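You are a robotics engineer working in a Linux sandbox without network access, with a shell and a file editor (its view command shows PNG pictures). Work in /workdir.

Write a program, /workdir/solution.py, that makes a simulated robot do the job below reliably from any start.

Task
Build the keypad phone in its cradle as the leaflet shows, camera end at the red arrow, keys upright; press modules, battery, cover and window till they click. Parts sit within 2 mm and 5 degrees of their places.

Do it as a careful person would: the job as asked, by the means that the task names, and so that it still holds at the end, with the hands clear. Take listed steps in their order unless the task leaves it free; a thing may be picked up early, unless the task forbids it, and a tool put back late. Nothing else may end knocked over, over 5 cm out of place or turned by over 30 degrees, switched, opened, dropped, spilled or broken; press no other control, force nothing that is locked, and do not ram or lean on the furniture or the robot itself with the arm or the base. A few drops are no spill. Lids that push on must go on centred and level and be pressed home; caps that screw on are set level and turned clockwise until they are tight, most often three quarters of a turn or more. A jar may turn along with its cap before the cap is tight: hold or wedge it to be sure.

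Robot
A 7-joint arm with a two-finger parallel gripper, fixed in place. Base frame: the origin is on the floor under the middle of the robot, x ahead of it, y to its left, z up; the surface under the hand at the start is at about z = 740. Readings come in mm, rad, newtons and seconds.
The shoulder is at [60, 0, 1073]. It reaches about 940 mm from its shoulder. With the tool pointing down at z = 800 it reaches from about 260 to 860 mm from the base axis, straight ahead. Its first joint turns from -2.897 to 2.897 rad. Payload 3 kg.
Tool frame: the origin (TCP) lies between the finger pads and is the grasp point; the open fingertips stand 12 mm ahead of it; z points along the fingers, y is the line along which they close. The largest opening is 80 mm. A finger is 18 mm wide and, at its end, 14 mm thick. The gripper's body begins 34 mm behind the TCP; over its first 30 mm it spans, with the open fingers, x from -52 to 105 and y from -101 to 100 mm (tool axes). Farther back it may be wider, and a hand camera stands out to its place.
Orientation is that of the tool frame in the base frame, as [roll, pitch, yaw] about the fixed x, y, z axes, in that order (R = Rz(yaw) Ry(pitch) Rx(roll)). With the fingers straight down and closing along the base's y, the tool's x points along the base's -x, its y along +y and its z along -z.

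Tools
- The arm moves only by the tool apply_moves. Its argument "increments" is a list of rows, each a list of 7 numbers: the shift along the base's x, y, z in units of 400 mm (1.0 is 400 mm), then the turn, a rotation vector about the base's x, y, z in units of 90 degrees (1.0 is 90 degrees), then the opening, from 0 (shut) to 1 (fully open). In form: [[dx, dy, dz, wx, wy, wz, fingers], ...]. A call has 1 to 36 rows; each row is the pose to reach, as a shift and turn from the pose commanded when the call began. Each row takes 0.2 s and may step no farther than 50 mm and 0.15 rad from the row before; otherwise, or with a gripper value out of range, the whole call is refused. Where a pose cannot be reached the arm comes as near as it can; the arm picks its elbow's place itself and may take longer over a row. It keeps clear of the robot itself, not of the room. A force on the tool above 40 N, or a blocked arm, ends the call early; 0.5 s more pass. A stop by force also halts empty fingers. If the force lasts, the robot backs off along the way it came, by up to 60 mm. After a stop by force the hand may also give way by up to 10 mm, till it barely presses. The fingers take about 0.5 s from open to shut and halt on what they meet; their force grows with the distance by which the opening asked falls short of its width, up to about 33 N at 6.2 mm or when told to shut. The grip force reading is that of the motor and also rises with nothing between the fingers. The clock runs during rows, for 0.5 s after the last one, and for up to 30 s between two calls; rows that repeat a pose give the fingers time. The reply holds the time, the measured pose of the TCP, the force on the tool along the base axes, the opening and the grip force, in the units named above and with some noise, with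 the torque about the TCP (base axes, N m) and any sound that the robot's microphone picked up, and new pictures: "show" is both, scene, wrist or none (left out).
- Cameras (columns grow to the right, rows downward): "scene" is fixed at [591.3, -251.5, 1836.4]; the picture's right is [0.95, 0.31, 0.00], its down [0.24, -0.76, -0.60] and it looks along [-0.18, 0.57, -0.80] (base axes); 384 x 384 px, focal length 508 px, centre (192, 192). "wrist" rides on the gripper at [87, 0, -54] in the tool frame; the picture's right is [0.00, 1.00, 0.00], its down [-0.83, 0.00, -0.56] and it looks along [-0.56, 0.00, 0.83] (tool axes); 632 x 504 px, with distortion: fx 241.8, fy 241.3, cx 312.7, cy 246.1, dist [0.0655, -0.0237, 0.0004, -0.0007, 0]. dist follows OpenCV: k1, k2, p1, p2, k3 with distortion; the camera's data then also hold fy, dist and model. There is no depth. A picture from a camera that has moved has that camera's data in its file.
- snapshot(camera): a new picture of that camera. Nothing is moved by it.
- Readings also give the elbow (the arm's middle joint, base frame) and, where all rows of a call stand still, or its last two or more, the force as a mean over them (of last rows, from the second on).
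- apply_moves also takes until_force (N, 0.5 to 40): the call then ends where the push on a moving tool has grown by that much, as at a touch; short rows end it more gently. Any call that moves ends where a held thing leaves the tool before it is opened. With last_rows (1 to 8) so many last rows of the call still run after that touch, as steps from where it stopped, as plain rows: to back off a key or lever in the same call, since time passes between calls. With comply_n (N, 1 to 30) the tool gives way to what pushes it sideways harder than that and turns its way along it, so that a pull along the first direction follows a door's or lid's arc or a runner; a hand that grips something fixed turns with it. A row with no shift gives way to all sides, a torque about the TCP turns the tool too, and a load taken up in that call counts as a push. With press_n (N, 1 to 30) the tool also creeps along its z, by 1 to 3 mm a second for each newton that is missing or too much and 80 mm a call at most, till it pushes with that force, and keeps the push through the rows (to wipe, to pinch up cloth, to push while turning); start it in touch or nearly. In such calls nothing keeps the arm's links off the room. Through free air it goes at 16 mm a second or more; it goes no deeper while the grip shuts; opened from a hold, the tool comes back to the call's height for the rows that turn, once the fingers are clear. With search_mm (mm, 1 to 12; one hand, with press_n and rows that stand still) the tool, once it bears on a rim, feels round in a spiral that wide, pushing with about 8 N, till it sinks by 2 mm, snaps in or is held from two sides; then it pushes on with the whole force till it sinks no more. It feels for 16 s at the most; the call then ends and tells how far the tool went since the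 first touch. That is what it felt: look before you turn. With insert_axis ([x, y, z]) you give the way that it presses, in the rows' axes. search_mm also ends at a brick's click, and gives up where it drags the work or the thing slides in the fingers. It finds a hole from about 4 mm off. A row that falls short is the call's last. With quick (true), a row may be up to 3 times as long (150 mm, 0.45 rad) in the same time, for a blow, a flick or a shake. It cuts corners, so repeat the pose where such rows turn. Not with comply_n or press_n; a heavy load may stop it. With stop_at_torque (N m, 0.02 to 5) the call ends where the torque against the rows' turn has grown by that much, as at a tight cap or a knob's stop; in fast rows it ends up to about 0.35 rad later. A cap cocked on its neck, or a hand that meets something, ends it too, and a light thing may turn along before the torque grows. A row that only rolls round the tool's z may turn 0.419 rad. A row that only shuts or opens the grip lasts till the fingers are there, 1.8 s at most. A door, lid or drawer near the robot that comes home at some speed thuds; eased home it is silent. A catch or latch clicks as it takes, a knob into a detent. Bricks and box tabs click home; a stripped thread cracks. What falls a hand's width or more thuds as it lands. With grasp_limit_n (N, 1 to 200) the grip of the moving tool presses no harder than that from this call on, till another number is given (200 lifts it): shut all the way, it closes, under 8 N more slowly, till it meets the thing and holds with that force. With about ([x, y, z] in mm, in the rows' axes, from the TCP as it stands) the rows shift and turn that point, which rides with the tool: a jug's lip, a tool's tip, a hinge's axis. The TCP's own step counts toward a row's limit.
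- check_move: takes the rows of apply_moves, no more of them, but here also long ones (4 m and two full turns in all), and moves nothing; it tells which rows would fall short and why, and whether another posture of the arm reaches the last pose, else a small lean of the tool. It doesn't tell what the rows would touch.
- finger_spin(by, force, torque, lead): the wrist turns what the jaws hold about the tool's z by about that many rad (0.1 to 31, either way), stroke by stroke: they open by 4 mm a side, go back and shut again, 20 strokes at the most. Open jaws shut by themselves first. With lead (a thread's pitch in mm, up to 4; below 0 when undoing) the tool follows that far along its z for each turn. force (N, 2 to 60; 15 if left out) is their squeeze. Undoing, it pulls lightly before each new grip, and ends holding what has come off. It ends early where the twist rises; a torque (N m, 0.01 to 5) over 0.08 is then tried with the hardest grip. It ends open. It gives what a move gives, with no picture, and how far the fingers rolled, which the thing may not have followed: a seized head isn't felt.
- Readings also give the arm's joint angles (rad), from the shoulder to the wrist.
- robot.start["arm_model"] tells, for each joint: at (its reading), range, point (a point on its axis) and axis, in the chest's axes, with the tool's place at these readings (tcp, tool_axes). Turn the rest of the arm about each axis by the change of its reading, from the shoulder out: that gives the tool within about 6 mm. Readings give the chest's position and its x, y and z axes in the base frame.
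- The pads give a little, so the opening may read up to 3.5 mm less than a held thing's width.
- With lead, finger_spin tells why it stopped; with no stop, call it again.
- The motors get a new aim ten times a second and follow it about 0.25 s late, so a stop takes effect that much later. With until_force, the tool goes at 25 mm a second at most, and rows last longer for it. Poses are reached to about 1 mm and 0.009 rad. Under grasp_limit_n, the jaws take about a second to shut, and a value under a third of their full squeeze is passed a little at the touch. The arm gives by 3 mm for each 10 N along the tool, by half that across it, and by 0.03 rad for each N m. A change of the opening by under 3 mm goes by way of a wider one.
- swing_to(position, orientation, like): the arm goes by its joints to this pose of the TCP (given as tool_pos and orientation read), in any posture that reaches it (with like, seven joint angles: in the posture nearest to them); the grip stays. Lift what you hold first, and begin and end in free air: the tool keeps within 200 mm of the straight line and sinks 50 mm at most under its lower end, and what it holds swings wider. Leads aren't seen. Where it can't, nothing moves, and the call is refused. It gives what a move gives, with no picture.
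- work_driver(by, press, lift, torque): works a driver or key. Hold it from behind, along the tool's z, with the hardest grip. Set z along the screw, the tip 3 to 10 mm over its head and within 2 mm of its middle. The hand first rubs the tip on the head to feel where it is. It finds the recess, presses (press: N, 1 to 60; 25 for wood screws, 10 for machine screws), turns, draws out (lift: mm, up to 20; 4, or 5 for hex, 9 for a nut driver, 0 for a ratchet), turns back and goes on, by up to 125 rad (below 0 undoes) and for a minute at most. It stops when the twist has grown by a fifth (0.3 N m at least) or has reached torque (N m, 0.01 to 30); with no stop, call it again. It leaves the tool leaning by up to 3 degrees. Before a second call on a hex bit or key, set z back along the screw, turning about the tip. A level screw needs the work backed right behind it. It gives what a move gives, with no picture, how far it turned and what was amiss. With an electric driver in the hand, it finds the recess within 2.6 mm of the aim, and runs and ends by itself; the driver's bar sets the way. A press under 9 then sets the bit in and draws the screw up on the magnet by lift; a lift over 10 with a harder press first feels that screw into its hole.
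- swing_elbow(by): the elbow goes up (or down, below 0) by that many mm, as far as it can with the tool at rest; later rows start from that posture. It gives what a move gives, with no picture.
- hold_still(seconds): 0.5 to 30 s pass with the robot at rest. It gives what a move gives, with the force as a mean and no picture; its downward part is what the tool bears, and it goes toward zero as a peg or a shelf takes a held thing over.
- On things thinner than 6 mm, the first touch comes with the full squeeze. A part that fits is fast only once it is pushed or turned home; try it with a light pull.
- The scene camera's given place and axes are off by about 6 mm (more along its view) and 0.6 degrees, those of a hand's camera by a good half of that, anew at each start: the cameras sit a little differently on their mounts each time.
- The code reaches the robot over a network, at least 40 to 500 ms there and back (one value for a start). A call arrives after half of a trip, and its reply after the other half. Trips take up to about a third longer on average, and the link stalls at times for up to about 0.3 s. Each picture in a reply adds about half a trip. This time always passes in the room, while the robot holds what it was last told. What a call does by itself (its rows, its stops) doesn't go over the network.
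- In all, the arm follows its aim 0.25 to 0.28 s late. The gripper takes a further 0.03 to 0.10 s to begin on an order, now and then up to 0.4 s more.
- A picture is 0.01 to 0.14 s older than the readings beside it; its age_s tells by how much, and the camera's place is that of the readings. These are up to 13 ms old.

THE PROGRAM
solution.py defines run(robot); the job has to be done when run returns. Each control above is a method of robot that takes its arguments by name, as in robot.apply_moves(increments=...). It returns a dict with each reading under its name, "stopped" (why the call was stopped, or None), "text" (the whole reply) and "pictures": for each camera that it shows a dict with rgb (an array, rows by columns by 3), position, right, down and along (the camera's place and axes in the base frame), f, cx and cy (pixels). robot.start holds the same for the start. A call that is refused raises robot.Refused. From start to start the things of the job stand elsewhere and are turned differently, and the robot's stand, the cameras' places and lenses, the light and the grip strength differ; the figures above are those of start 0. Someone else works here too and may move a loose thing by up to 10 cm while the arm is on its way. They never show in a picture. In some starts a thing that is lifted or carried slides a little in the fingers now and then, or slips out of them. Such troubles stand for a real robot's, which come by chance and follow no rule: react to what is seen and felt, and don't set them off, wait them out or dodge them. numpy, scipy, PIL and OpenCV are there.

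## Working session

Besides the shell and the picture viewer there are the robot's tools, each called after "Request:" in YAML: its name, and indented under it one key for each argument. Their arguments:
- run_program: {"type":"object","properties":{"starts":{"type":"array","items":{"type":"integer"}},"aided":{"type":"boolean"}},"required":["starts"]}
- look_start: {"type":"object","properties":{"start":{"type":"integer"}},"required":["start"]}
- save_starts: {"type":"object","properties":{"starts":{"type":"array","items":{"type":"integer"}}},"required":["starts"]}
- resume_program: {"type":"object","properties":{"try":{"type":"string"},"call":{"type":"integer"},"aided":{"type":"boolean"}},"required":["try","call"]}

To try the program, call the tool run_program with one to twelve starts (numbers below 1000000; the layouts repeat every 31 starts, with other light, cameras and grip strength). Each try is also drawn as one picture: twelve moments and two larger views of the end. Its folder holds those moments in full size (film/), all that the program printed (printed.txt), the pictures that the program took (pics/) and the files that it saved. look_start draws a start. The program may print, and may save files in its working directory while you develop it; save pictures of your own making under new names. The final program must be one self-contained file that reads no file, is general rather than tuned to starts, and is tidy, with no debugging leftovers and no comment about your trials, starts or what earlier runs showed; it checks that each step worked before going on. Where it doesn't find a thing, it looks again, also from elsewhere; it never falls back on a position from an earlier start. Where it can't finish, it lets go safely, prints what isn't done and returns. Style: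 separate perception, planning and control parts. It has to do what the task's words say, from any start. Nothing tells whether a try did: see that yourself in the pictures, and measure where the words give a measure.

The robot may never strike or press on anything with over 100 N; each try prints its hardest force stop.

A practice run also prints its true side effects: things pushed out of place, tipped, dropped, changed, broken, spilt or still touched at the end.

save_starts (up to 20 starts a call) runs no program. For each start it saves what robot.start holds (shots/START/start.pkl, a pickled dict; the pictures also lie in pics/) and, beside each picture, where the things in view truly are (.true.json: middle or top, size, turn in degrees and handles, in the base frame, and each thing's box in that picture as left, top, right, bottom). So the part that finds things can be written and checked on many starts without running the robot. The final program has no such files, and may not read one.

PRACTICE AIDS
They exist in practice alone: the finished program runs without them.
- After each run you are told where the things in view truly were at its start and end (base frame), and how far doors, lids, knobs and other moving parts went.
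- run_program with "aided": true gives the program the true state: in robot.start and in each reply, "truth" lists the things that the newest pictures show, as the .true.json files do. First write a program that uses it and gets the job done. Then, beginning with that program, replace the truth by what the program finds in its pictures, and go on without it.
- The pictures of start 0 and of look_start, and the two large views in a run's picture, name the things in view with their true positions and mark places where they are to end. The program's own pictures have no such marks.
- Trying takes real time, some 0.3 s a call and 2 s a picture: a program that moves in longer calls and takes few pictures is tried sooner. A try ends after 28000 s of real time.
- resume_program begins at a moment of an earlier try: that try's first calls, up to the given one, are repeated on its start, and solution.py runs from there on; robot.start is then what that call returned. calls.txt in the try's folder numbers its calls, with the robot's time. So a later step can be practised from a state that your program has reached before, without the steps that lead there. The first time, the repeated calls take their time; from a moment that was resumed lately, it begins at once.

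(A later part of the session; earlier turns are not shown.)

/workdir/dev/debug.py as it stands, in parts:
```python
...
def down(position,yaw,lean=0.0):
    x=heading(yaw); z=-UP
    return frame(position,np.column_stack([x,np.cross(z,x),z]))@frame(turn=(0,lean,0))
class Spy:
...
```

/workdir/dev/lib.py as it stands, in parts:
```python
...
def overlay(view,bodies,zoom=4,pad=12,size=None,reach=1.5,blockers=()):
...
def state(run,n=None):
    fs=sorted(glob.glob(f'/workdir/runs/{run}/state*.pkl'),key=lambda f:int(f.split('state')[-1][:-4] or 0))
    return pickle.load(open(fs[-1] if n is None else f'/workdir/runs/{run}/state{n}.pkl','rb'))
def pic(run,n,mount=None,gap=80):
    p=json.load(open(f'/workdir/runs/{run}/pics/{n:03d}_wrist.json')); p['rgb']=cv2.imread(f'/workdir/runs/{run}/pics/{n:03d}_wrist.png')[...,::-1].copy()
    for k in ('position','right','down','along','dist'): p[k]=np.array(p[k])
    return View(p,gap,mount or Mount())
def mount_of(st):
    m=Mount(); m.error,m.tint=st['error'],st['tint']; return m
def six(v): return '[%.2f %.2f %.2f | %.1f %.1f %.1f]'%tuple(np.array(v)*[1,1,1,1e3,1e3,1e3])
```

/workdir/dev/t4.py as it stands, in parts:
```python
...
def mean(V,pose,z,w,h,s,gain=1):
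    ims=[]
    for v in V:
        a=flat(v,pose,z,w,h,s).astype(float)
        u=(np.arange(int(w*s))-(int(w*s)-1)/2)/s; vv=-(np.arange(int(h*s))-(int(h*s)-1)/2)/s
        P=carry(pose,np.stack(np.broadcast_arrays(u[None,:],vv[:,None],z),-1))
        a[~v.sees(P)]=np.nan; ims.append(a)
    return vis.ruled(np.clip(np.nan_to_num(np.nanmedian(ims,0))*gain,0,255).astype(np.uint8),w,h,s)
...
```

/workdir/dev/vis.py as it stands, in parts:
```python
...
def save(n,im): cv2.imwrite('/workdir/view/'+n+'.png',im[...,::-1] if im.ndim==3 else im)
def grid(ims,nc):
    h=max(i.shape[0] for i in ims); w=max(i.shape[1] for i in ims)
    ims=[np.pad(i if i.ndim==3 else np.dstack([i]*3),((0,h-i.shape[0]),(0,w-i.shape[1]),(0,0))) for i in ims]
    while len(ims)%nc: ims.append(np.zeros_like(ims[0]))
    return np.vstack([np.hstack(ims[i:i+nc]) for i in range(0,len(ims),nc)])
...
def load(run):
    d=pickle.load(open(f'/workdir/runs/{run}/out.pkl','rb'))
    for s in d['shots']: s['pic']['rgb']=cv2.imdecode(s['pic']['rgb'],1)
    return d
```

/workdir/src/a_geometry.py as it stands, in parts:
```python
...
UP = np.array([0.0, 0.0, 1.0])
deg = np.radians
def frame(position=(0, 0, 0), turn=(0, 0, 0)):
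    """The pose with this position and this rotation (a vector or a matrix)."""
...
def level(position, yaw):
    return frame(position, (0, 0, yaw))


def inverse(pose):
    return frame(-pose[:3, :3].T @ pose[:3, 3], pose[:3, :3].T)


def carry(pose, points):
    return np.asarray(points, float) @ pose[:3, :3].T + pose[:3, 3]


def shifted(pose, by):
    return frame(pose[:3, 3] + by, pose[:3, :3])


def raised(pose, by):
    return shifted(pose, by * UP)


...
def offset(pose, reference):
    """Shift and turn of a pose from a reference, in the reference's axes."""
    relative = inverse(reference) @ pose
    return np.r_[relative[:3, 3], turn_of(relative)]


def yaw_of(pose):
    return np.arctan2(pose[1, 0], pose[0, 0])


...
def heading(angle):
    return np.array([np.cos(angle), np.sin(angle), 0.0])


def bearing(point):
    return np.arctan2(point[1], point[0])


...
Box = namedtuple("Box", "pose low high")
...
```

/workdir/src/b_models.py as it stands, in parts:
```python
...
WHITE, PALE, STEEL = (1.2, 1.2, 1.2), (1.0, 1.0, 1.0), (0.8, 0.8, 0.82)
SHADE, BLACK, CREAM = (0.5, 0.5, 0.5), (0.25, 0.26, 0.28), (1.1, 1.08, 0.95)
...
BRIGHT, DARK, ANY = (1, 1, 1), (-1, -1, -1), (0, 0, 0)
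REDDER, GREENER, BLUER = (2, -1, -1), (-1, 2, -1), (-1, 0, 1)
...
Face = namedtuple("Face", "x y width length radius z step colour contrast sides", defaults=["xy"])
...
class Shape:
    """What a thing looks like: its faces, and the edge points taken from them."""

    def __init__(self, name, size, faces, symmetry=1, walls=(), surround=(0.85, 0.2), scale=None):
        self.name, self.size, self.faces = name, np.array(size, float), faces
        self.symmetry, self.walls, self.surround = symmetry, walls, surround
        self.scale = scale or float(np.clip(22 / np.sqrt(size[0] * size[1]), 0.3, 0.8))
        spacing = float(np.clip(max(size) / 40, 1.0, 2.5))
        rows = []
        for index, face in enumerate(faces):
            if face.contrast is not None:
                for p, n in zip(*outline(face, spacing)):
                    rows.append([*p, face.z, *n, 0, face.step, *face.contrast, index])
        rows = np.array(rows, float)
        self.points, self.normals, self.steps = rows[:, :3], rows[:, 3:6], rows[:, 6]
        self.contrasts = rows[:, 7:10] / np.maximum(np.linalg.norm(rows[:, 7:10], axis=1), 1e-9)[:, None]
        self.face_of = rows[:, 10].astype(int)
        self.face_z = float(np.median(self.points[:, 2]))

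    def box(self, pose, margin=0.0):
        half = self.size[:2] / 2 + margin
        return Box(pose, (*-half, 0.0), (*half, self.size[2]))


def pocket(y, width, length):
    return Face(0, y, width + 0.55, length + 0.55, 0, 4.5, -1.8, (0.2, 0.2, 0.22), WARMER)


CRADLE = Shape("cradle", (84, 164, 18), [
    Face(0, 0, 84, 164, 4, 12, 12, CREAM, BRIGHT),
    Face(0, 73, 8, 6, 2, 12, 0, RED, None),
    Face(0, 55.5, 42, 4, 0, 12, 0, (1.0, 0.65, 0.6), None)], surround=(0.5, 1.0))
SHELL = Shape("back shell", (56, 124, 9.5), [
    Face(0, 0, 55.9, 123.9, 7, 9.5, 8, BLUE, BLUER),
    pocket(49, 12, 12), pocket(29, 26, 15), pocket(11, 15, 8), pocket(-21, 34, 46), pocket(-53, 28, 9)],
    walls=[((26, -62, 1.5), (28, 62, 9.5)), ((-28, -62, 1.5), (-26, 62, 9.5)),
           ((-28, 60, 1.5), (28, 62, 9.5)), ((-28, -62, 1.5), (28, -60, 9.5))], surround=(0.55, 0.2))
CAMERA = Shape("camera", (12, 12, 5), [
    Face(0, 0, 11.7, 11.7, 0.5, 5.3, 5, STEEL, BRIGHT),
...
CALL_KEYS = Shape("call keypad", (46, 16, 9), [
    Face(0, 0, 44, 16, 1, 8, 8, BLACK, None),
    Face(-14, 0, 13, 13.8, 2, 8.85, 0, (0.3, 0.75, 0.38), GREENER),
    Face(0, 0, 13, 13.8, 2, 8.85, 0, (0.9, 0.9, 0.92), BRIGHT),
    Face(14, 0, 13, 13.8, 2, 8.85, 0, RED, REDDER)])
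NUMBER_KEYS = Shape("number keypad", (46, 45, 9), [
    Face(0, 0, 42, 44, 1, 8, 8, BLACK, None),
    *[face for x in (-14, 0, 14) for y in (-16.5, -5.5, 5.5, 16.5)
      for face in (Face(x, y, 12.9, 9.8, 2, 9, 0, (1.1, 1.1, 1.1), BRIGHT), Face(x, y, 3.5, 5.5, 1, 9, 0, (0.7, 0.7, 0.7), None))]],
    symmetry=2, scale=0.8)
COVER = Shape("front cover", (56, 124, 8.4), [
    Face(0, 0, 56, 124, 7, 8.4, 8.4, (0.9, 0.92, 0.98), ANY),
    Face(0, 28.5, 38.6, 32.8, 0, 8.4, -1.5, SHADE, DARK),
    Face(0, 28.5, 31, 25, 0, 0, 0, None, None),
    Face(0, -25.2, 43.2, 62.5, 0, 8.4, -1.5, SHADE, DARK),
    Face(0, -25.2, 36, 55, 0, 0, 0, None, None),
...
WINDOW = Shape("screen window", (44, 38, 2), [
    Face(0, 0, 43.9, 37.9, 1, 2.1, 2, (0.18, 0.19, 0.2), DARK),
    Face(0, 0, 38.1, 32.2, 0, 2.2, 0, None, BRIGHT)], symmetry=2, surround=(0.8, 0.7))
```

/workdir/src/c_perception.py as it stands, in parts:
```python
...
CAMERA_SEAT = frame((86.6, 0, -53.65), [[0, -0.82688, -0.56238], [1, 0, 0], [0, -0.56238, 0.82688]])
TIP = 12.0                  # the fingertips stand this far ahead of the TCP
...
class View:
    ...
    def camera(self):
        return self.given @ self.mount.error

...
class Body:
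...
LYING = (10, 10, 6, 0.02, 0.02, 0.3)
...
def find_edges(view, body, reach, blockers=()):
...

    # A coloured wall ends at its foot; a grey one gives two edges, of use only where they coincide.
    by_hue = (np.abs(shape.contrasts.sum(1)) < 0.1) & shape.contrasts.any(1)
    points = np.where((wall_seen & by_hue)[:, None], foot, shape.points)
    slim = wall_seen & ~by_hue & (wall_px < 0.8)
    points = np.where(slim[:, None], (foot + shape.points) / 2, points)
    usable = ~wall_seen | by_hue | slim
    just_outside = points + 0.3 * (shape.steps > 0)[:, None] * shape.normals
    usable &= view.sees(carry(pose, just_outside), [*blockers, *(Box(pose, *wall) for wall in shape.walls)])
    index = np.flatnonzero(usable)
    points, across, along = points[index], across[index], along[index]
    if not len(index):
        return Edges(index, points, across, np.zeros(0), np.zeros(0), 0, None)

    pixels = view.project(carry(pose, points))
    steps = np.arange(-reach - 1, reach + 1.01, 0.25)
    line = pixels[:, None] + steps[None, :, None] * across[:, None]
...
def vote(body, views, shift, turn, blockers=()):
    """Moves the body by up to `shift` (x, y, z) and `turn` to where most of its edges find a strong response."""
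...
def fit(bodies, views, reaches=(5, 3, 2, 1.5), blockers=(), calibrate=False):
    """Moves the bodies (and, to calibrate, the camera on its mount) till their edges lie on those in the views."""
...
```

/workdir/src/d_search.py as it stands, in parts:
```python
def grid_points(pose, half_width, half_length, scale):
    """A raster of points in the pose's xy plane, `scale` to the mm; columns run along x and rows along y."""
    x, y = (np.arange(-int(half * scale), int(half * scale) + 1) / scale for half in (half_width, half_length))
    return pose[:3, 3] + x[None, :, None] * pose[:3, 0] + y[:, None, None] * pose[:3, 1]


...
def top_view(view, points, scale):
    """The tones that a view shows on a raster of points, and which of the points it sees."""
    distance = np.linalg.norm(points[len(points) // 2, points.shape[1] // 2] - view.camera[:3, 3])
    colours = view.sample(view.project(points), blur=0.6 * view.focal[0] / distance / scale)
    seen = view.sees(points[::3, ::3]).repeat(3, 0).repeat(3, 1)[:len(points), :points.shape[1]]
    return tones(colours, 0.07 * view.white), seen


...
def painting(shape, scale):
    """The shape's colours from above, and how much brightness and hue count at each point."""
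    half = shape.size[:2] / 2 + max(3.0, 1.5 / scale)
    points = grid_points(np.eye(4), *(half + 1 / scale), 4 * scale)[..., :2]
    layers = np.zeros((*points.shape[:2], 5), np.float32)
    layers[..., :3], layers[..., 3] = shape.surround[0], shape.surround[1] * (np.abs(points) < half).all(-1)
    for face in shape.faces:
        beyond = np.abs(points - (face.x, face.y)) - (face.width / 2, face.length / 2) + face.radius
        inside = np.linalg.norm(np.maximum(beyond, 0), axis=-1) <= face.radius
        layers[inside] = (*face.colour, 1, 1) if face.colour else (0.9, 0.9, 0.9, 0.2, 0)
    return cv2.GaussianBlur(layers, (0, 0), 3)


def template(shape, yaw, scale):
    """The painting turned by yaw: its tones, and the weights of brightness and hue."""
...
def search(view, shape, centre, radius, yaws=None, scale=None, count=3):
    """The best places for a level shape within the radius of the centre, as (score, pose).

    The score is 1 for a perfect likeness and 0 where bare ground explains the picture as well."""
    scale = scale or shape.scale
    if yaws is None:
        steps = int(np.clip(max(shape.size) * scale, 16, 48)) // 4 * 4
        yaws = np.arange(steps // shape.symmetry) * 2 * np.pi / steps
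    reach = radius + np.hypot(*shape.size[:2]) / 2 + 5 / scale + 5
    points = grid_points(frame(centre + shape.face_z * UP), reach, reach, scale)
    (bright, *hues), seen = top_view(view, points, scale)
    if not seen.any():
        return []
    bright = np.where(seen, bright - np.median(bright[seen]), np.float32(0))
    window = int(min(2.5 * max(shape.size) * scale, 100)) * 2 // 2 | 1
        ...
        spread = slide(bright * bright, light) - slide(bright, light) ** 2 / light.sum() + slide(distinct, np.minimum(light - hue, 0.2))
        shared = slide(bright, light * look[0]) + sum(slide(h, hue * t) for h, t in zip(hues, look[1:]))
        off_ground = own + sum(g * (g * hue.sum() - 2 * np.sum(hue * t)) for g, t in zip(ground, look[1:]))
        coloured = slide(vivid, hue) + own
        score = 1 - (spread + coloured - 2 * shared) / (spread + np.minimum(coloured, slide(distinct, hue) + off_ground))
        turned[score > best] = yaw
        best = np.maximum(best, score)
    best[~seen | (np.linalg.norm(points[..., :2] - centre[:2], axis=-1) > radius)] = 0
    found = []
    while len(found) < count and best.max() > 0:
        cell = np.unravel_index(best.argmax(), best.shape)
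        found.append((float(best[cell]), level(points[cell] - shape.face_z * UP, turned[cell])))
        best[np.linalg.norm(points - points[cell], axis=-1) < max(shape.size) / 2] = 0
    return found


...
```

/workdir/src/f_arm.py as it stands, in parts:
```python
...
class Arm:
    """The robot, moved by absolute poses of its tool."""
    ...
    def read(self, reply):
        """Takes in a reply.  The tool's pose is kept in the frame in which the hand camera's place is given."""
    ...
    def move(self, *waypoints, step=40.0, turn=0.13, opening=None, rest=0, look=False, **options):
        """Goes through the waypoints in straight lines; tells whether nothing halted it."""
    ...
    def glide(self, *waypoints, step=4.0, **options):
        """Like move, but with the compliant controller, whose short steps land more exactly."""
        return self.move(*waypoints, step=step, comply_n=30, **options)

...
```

View /workdir/view/a.png

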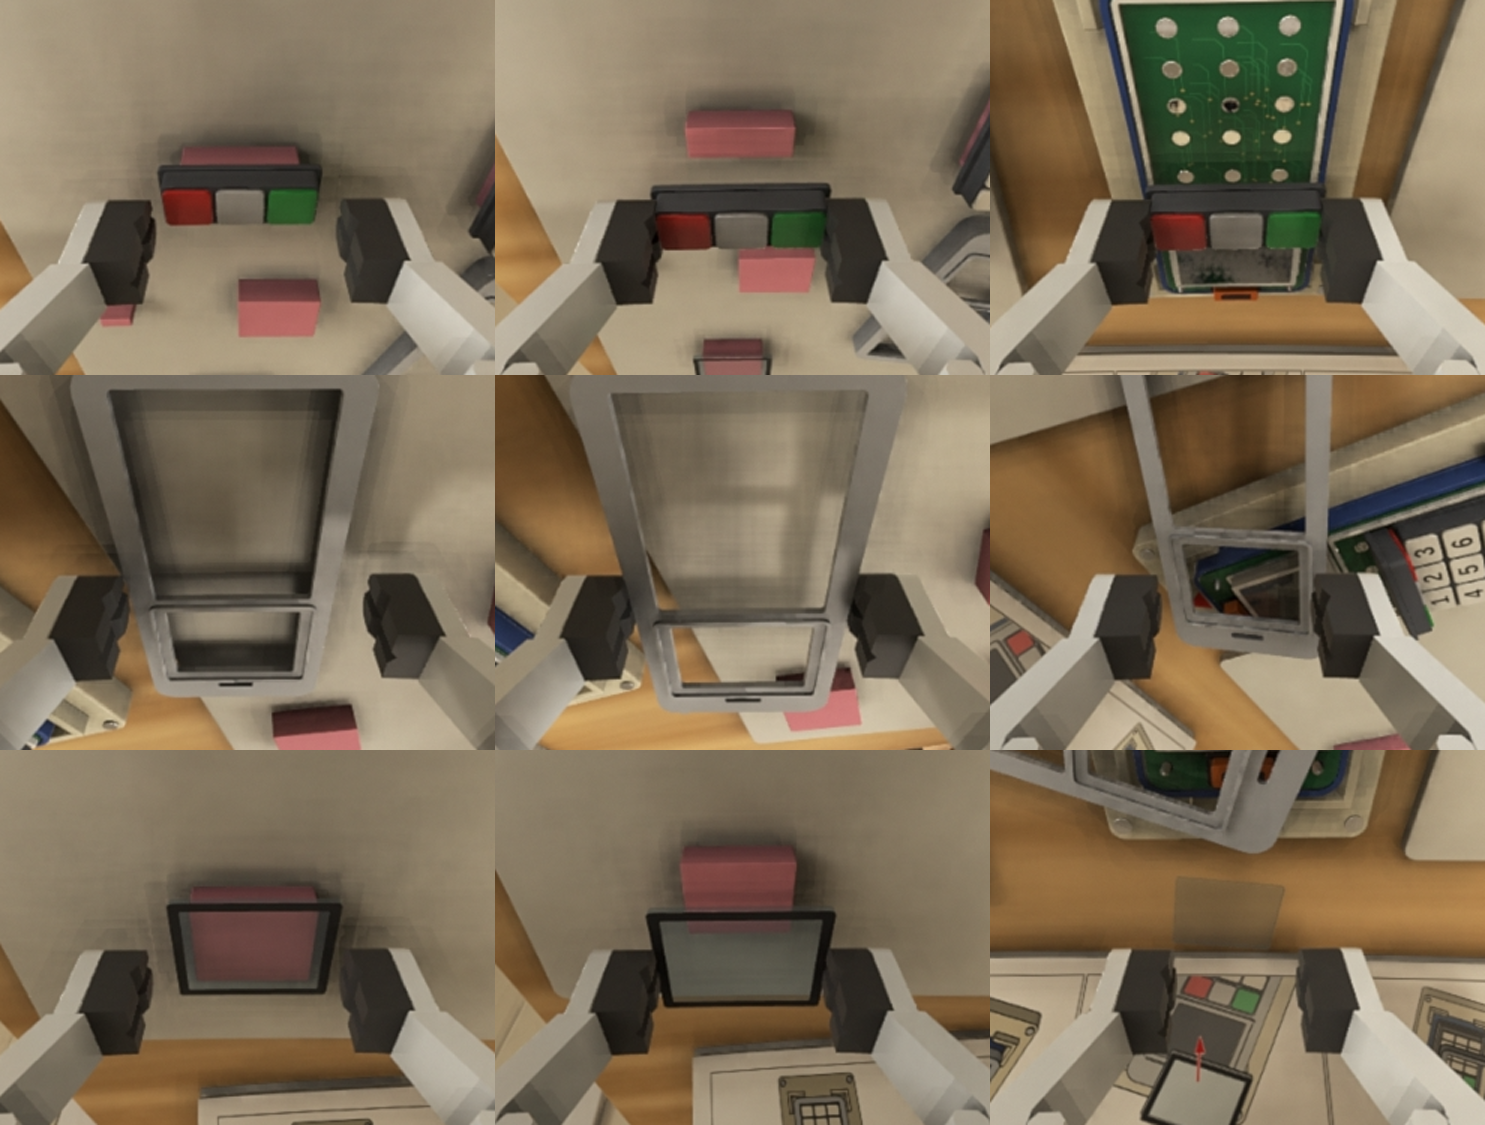

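```bash
cd /workdir/dev && cat > t17.py <<'E'
from lib import *
run='016_start10'; st=state(run,253); m=mount_of(st); ims=[]
def test(sh,ns,gap,z=754):
    A,Bv=[pic(run,n,m,gap+7) for n in ns[:2]]
    b=Body(sh,st['poses'][sh.name],LYING); vote(b,[A,Bv],(3,3,1),.05); fit([b],[A,Bv],(2,1.5,1.5)); print(sh.name,b.pose[:3,3],b.match)
    for n in ns[2:]:
        v=pic(run,n,m,gap); G=frame((0,0,z+12),np.column_stack([(0,-1,0),(-1,0,0),(0,0,-1)]))
        for sp in ((1,3,3,.1,.1,.05),(1,3,.15,.02,.02,.05)):
            h=Body(sh,v.tool@inverse(G),sp); vote(h,[v],(1,4,0),.03); fit([h],[v],(3,2,1.5,1.5)); print('  ',n,six(offset(h.pose,h.prior)),round(h.match,2))
        ims.append(overlay(v,[h],size=480))
test(CALL_KEYS,(297,298,303,304,305),41,4)
test(NUMBER_KEYS,(321,322,328,329,330),41,4)
test(COVER,(348,349,353),56,4)
test(WINDOW,(392,393,396),43,.8)
save('a',grid(ims,3))
E
python t17.py
```

```text
call keypad [457.13 243.67 753.74] 0.894927536231884
   303 [0.10 -0.11 1.58 | 16.3 -11.6 -0.2] 0.82
   303 [-0.00 2.14 0.10 | 28.4 -1.4 12.9] 0.78
   304 [0.03 0.00 1.57 | 24.6 -4.5 3.3] 0.94
   304 [-0.02 2.07 0.12 | 29.9 -1.6 8.2] 0.79
   305 [0.10 -0.22 1.78 | 27.3 -9.2 -1.3] 1.0
   305 [0.10 2.27 0.13 | 39.7 -6.6 5.1] 0.87
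number keypad [401.19 320.16 754.16] 0.9395833333333333
   328 [-0.01 0.53 0.05 | 9.5 1.5 5.4] 0.8
   328 [-0.01 0.56 0.03 | 9.5 1.3 5.2] 0.8
   329 [0.02 0.59 -0.04 | 8.0 -0.6 3.8] 0.87
   329 [0.02 0.56 -0.01 | 7.6 -0.6 3.9] 0.87
   330 [0.01 0.33 0.10 | 4.4 0.4 3.6] 0.88
   330 [0.01 0.40 0.06 | 4.7 0.4 3.5] 0.88
front cover [488.34 394.6  745.48] 0.8377358490566038
   353 [-0.01 -0.13 -0.10 | -2.5 0.6 7.8] 0.9
   353 [-0.01 -0.14 -0.09 | -2.6 0.5 7.8] 0.9
screen window [605.64 345.1  754.22] 0.993963782696177
   396 [0.00 -0.78 0.48 | 0.1 -4.3 -0.9] 1.0
   396 [0.00 -0.57 0.32 | 1.5 -3.8 -0.7] 1.0
```

View /workdir/view/a.png

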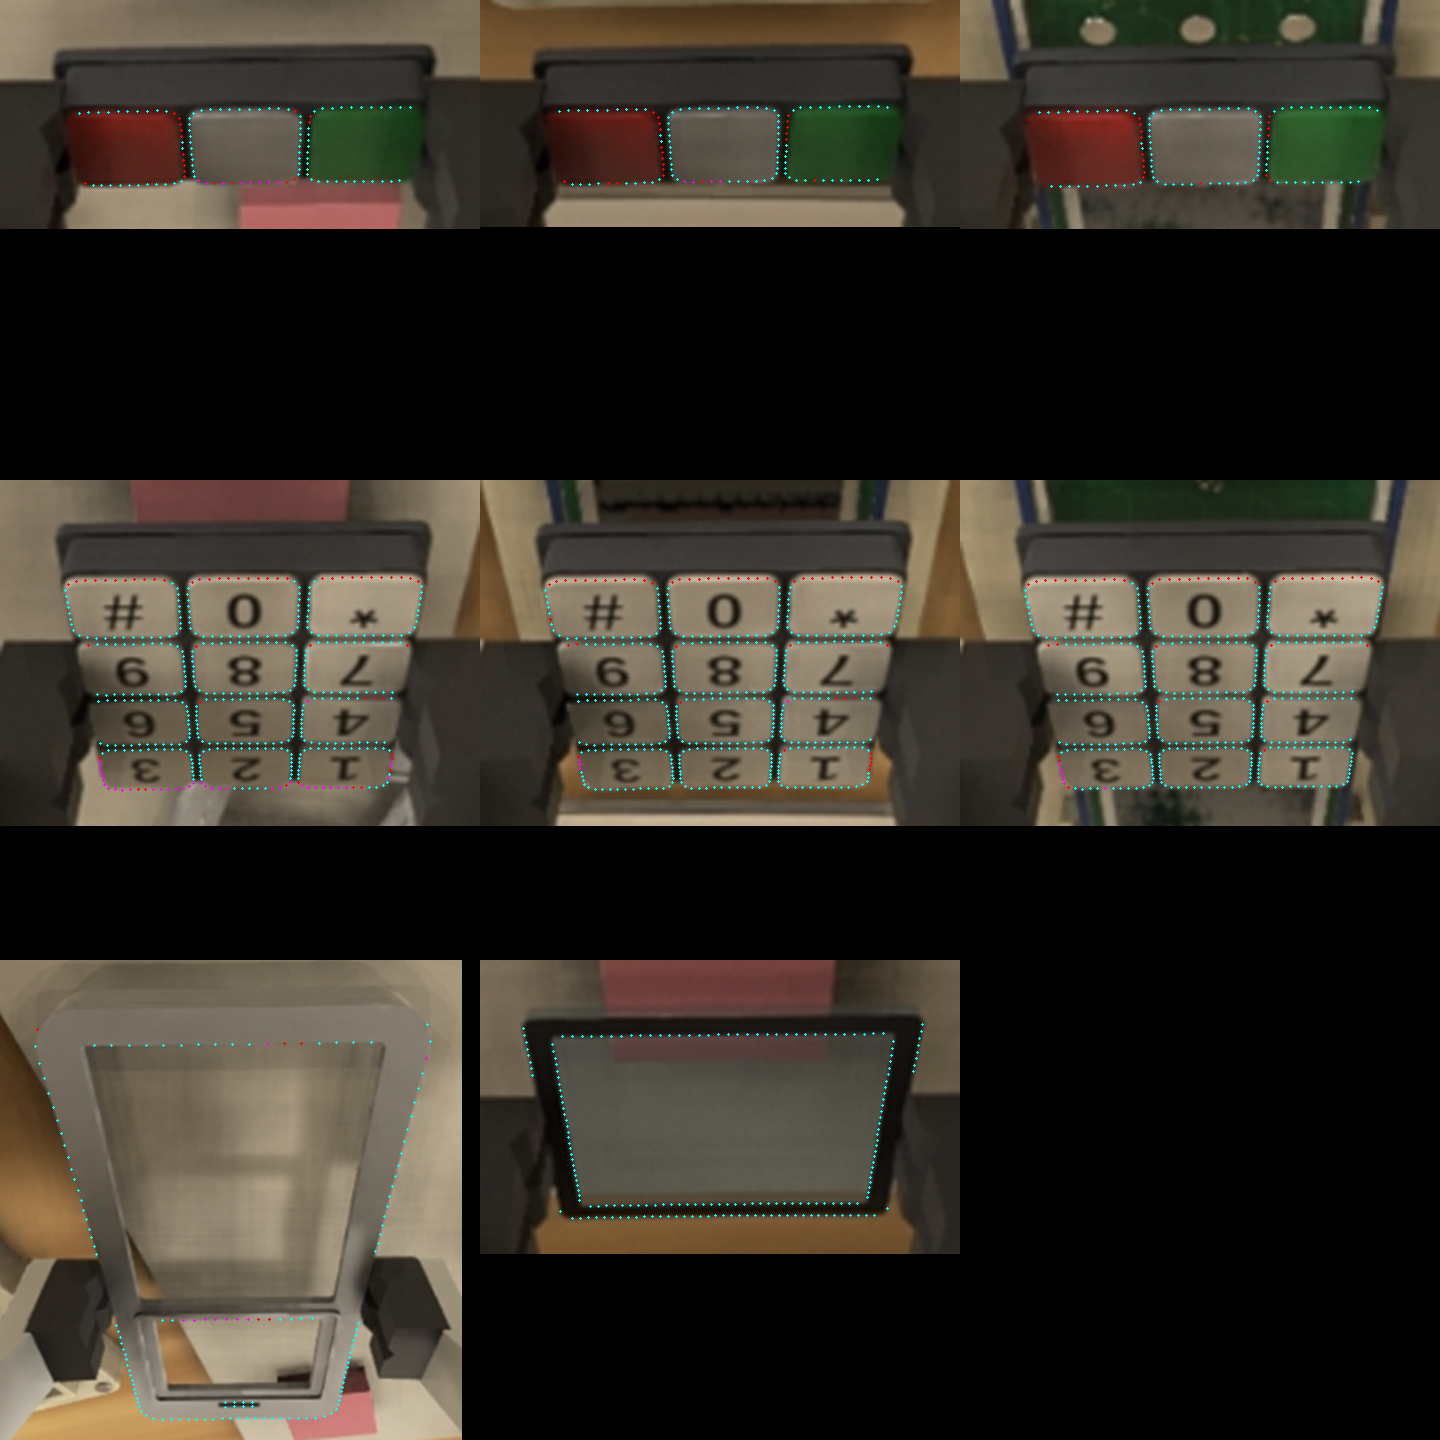

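```bash
cd /workdir/dev && cat ex7.py | head -40; python - <<'E'
import pickle,json,glob,numpy as np
s=pickle.load(open('/workdir/shots/10/start.pkl','rb')); print(s.keys()); print(s['arm_model'])
names={}
for k in range(31):
    for f in glob.glob(f'/workdir/shots/{k}/pics/*.true.json'):
        d=json.load(open(f)); d=d if isinstance(d,list) else d.get('things',d)
        for t in d: names.setdefault(t['name'],{})[k]=t
for n,v in names.items(): t=list(v.values())[0]; print(n,len(v),t.get('size'),t.get('foot_top_z'))
E
```

```text
def run(robot):
    t0=time.time()
    a=Arm(robot)
    out=[]; T={}
    def note(r):
        for t in r.get('truth',[]): T[t['name']]=t
    note(robot.start)
    def shot(tag):
        r=a.go(show='wrist',hold=1); note(r); p=dict(r['pictures']['wrist']); p['rgb']=cv2.imencode('.png',p['rgb'])[1]
        out.append(dict(tag=tag,pic=p,gap=r['finger_gap'],tool_pos=r['tool_pos'],orientation=r['orientation']))
    def over(c,h,head,lean=22):
        R=down_pose(head+np.pi,np.radians(lean))
        a.cam_to([c[0],c[1],745+h],R)
    p=robot.start['pictures']['scene']
    aim=p['position']+p['along']*(745-p['position'][2])/p['along'][2]
    head=np.arctan2(aim[1],aim[0]); r=min(np.hypot(*aim[:2]),680)
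    over(r*np.array([np.cos(head),np.sin(head)]),340,head,14); shot('first')
    def ax(d): y=np.radians(d); return np.array([np.cos(y),np.sin(y),0]),np.array([-np.sin(y),np.cos(y),0])
    def board(n,off):
        ex,ey=ax(T[n]['yaw']); return np.array(T[n]['centre'])+off[0]*ex+off[1]*ey
    A=board('flat battery',(-65,85)); B=board('display',(-15,15)); mid=(A+B)/2
    d=A-B; head=np.arctan2(d[1],d[0])-np.pi/2; ex,ey=ax(np.degrees(head)-90)
    for u in (-210,0,210):
        over(mid+u*ex-30*ey,270,head,16); shot('survey')
    if CLOSE:
        for n in ['screen window','earpiece','display','call keypad','number keypad','front cover','cradle','back shell','flat battery','loudspeaker','charging port','vibration motor','square camera','main board']:
            if n=='cradle': c=mid+np.array([0,0,5]); yaw=head+np.pi; big=True
            else:
                t=T[n]; c=np.array(t['centre']); big=t['size'][1]>100
                yaw=np.radians(t['yaw'])-np.pi/2
                if np.cos(yaw-head)>0: yaw+=np.pi
                if big and np.cos(yaw-head)>-0.8: yaw=head+np.pi
                yaw=head+np.pi+(yaw-head)%(2*np.pi)-np.pi
            R=down_pose(yaw); c[2]=760
            a.go(a.p+[0,0,max(0,810-a.p[2])])
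            a.go(c-R[:,0]*(36 if big else 62)+[0,0,55 if big else 42],R); shot(n)
            if not big:
                a.go(c+[0,0,26],R); shot(n)
            if n in('earpiece','loudspeaker','charging port','vibration motor','square camera','flat battery','cradle','front cover','back shell'):
                R=down_pose(yaw+np.pi/2); a.go(c-R[:,0]*40+[0,0,55],R); shot(n)
dict_keys(['stopped', 'text', 'time_s', 'tool_pos', 'orientation', 'contact_force', 'moment', 'finger_gap', 'gripper_force', 'joint angles', 'elbow', 'chest position', 'chest axes', 'pictures', 'arm_model'])
{'at': [0.94981, -0.06894, 0.00908, 2.15618, 0.0007, 1.05453, 0.95853], 'range': [[-2.86234, 2.86234], [-1.72788, 1.72788], [-2.86234, 2.86234], [0.10472, 3.03687], [-2.86234, 2.86234], [-0.57596, 3.12414], [-3.64774, 2.07694]], 'point': [[60.0, 0.0, 0.0], [60.0, 0.0, 0.0], [47.3, -17.7, 315.2], [94.6, 49.7, 320.9], [309.9, 356.3, 203.1], [309.9, 356.3, 203.1], [360.4, 428.3, 96.1]], 'axis': [[0.0, 0.0, 1.0], [-0.8133, 0.5818, 0.0], [-0.0401, -0.056, 0.9976], [-0.8186, 0.5744, -0.0006], [0.4997, 0.7117, -0.4938], [-0.8184, 0.5746, -0.0001], [0.0, -0.0002, -1.0]], 'slides': [False, False, False, False, False, False, False], 'tcp': [360.4, 428.3, -3.9], 'tool_axes': [[-1.0, -0.0001, 0.0], [-0.0001, 1.0, -0.0002], [0.0, -0.0002, -1.0]]}
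back shell 31 [56.0, 124.0, 13.0] [745.0, 758.0]
main board 31 [51.0, 119.0, 4.0] [754.0, 758.0]
number keypad 31 [46.0, 45.0, 9.0] [754.0, 763.0]
call keypad 31 [46.0, 16.0, 9.0] [754.0, 763.0]
charging port 29 [28.0, 9.0, 5.0] [754.0, 759.0]
flat battery 31 [34.0, 46.0, 5.0] [754.0, 759.0]
loudspeaker 31 [26.0, 15.0, 5.0] [754.0, 759.0]
square camera 25 [12.0, 12.0, 5.0] [754.0, 759.0]
display 31 [42.0, 36.0, 6.0] [754.0, 760.0]
earpiece 26 [16.0, 6.0, 5.0] [754.0, 759.0]
front cover 31 [56.0, 124.0, 10.0] [745.0, 755.0]
screen window 31 [44.0, 38.0, 2.0] [754.0, 756.0]
parts board 26 [220.0, 300.0, 14.0] [740.0, 754.0]
vibration motor 20 [15.0, 8.0, 5.0] [754.0, 759.0]
black audio lead 4 None None
leaflet 4 [420.0, 193.0, 265.0] [740.0, 1005.0]
```

```bash
cd /workdir && git init -q 2>/dev/null; mv src/f_arm.py src/g_arm.py && python - <<'E'
s=open('src/a_geometry.py').read()
s=s.replace('''def inverse(pose):''','''def downward(position, yaw, lean=0.0):
    """A tool pose with the fingers down and the tool's x at this yaw, then leaned about the closing axis."""
    return level(position, yaw) @ frame(turn=(np.pi, 0, 0)) @ frame(turn=(0, lean, 0))


def inverse(pose):''')
open('src/a_geometry.py','w').write(s)

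s=open('src/b_models.py').read()
s=s.replace('''    """What a thing looks like: its faces, and the edge points taken from them."""

    def __init__(self, name, size, faces, symmetry=1, walls=(), surround=(0.85, 0.2), scale=None):
        self.name, self.size, self.faces = name, np.array(size, float), faces
        self.symmetry, self.walls, self.surround = symmetry, walls, surround
''','''    """What a thing looks like: its faces, and the edge points taken from them.

    blocks: the boxes of which it is made, if one is too rough; surround: the usual brightness around it
    and how much that counts; scale: points to the mm with which to search for it; legend: its print."""

    def __init__(self, name, size, faces, symmetry=1, blocks=(), surround=(0.85, 0.2), scale=None, legend=()):
        self.name, self.size, self.faces = name, np.array(size, float), faces
        self.symmetry, self.blocks, self.surround, self.legend = symmetry, blocks, surround, legend
''')
s=s.replace('''        return Box(pose, (*-half, 0.0), (*half, self.size[2]))
''','''        return Box(pose, (*-half, 0.0), (*half, self.size[2]))

    def boxes(self, pose):
        return [Box(pose, *block) for block in self.blocks] or [self.box(pose)]


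def block(x, y, width, length, top, bottom=0.0):
    return (x - width / 2, y - length / 2, bottom), (x + width / 2, y + length / 2, top)
''')
s=s.replace('''(1.0, 0.65, 0.6), None)], surround=(0.5, 1.0))''','''(1.0, 0.65, 0.6), None)],
    blocks=[block(0, 0, 84, 164, 11.9),
            *[piece for x in (-1, 1) for y in (-1, 1)
              for piece in (block(31 * x, 57 * y, 5.2, 22, 18), block(24.3 * x, 65.2 * y, 18.6, 5.6, 18))]],
    surround=(0.5, 1.0))
MAT = Shape("parts board", (220, 300, 5), [Face(0, 0, 220, 300, 8, 5, 5, PALE, BLUER)], symmetry=2)''')
a=s.index("    walls=[((26"); b=s.index("CAMERA = ")
s=s[:a]+'''    blocks=[block(0, 0, 56, 124, 4.4, 1.5),
            *[piece for side in (-1, 1)
              for piece in (block(27 * side, 0, 2, 124, 9.5, 1.5), block(0, 61 * side, 56, 2, 9.5, 1.5),
                            block(20 * side, 53, 2.4, 2.4, 13), block(20 * side, 53, 5, 5, 7.3),
                            block(23 * side, -55, 5, 5, 7.3))]],
    surround=(0.55, 0.2))
'''+s[b:]
a=s.index("NUMBER_KEYS = "); b=s.index("COVER = ")
s=s[:a]+'''KEYS = [(x, y) for y in (16.5, 5.5, -5.5, -16.5) for x in (-14, 0, 14)]
NUMBER_KEYS = Shape("number keypad", (46, 45, 9), [
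    Face(0, 0, 42, 44, 1, 8, 8, BLACK, None),
    *[Face(x, y, 12.9, 9.8, 2, 9, 0, (1.1, 1.1, 1.1), BRIGHT) for x, y in KEYS]],
    scale=0.8, legend=list(zip(KEYS, "123456789*0#")))
'''+s[b:]
open('src/b_models.py','w').write(s)

s=open('src/c_perception.py').read()
s=s.replace("*(Box(pose, *wall) for wall in shape.walls)]","*(Box(pose, *block) for block in shape.blocks)]")
open('src/c_perception.py','w').write(s)

s=open('src/d_search.py').read()
s=s.replace('''    return cv2.GaussianBlur(layers, (0, 0), 3)
''','''    for (x, y), letter in shape.legend:
        ink = np.zeros(layers.shape[:2], np.uint8)
        font = cv2.FONT_HERSHEY_SIMPLEX, scale
        width, height = cv2.getTextSize(letter, *font, 1)[0]
        corner = (np.array([x, y]) - points[0, 0]) * 4 * scale - (width / 2, height / 2)
        cv2.putText(ink, letter, corner.round().astype(int).tolist(), *font, 1, round(3 * scale), bottomLeftOrigin=True)
        layers[ink > 0, :3] = BLACK
    return cv2.GaussianBlur(layers, (0, 0), 3)
''')
s=s.replace("steps = int(np.clip(max(shape.size) * scale, 16, 48)) // 4 * 4","steps = 72 if shape.legend else int(np.clip(max(shape.size) * scale, 16, 48)) // 4 * 4")
a=s.index("    found = []\n    while"); 
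s=s[:a]+'''    cells = np.argwhere((best > 0.5 * best.max()) & (best == cv2.dilate(best, np.ones((7, 7)))))
    cells = sorted(map(tuple, cells), key=lambda cell: -best[cell])[:count]
    return [(float(best[cell]), level(points[cell] - shape.face_z * UP, turned[cell])) for cell in cells]


def right_way_round(views, shape, pose):
    """How well the views agree with what tells the shape's two ends apart, from -1 to 1."""
    look, _, weight = template(shape, 0.0, shape.scale)
    model = (look - look[:, ::-1, ::-1]) * weight * weight[::-1, ::-1]
    half = (np.array(weight.shape[::-1]) // 2 + 0.5) / shape.scale
    points = grid_points(pose @ frame(shape.face_z * UP), *half, shape.scale)
    shared, size = 0.0, 1e-9
    for view in views:
        picture, seen = top_view(view, points, shape.scale)
        both = seen & seen[::-1, ::-1]
        shared += np.sum((picture - picture[:, ::-1, ::-1]) * model * both)
        size += np.sum(model ** 2 * both)
    return float(np.clip(shared / size, -1, 1))


def candidates(view, shape, centre, radius, spread, count=5):
    """Places where the view may show the shape, each fitted to the edges there and rated from 0 to 1."""
    bodies = []
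    for _, pose in search(view, shape, centre, radius, count=count):
        yaws = yaw_of(pose) + np.linspace(-1, 1, 5) * min(0.2, 3 / shape.scale / max(shape.size))
        for score, pose in search(view, shape, pose[:3, 3], 2 / shape.scale, yaws, 1.6 * shape.scale, count=1):
            body, = fit([Body(shape, pose, spread)], [view], (3, 2, 1.5))
            body.rating = np.sqrt(score * body.match)
            bodies.append(body)
    return sorted(bodies, key=lambda body: -body.rating)
'''
open('src/d_search.py','w').write(s)
E
cat > dev/e7.py <<'E'
def eye_over(point,height,facing,lean):
    turn=downward((0,0,0),facing+np.pi,lean)
    return shifted(turn,np.array([point[0],point[1],740+height])-carry(turn,CAMERA_SEAT[:3,3]))
def run(r):
    robot=Spy(r); arm=Arm(robot); shots=[]
    def look(*p,**k):
        v=arm.look(*p,**k); q=dict(arm.reply['pictures']['wrist']); q['rgb']=cv2.imencode('.png',q['rgb'])[1]; shots.append(dict(pic=q,gap=arm.gap,joints=arm.joints)); return v
    p=robot.start['pictures']['scene']; aim=p['position']+p['along']*(740-p['position'][2])/p['along'][2]
    head=bearing(aim); v=look(eye_over(min(np.hypot(*aim[:2]),680)*heading(head),345,head,deg(14)))
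    t=np.median(v.rgb[485:495,250:380].reshape(-1,3),0); arm.mount.tint=t/t.mean()
    C=candidates(v,CRADLE,np.r_[v.camera[:2,3],740],330,LYING); cr=C[0].pose; w=right_way_round([v],CRADLE,cr)
    print([round(float(c.rating),2) for c in C],cr[:3,3],round(np.degrees(yaw_of(cr))),round(w,2))
    if cr[:2,1]@cr[:2,3]<0: cr=cr@level((0,0,0),np.pi)
    head=yaw_of(cr)+np.pi/2
    for u in (-210,210,0): look(eye_over(carry(cr,(u,-30,0)),275,head,deg(16)))
    c=np.r_[cr[:2,3],740]
    for a in (70,0,-70): look(downward(c+110*UP,head+np.pi+deg(a))@frame((-55,0,0)))
    P=downward(c+(12+TIP)*UP,head+np.pi); arm.move(raised(P,40),raised(P,12),opening=10)
    arm.move(raised(P,-12),step=1.5,until_force=2); a=(arm.tool[2,3],arm.force[2]); arm.glide(raised(arm.aim,-2),step=1,rest=2); print('touch',a,arm.tool[2,3],arm.force); z=arm.tool[2,3]
    arm.move(raised(P,40))
    pickle.dump(dict(shots=shots,truth=robot.T,touch=z,start={k:v for k,v in robot.start.items() if k not in('pictures',)}),open('out.pkl','wb'))
E
cat src/*.py dev/debug.py dev/e7.py > solution.py; python -c "import solution"; cd dev; python -c "
from lib import *
save('a',np.clip(cv2.resize(painting(NUMBER_KEYS,.8)[::-1,:,:3],None,fx=2,fy=2)*200,0,255).astype(np.uint8))
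print(downward((0,0,0),.3,.2)); exec(open('debug.py').read()); print(down((0,0,0),.3,.2))"
```

```text
[[ 0.94  0.3   0.19  0.  ]
 [ 0.29 -0.96  0.06  0.  ]
 [ 0.2   0.   -0.98  0.  ]
 [ 0.    0.    0.    1.  ]]
[[ 0.94  0.3   0.19  0.  ]
 [ 0.29 -0.96  0.06  0.  ]
 [ 0.2   0.   -0.98  0.  ]
 [ 0.    0.    0.    1.  ]]
```

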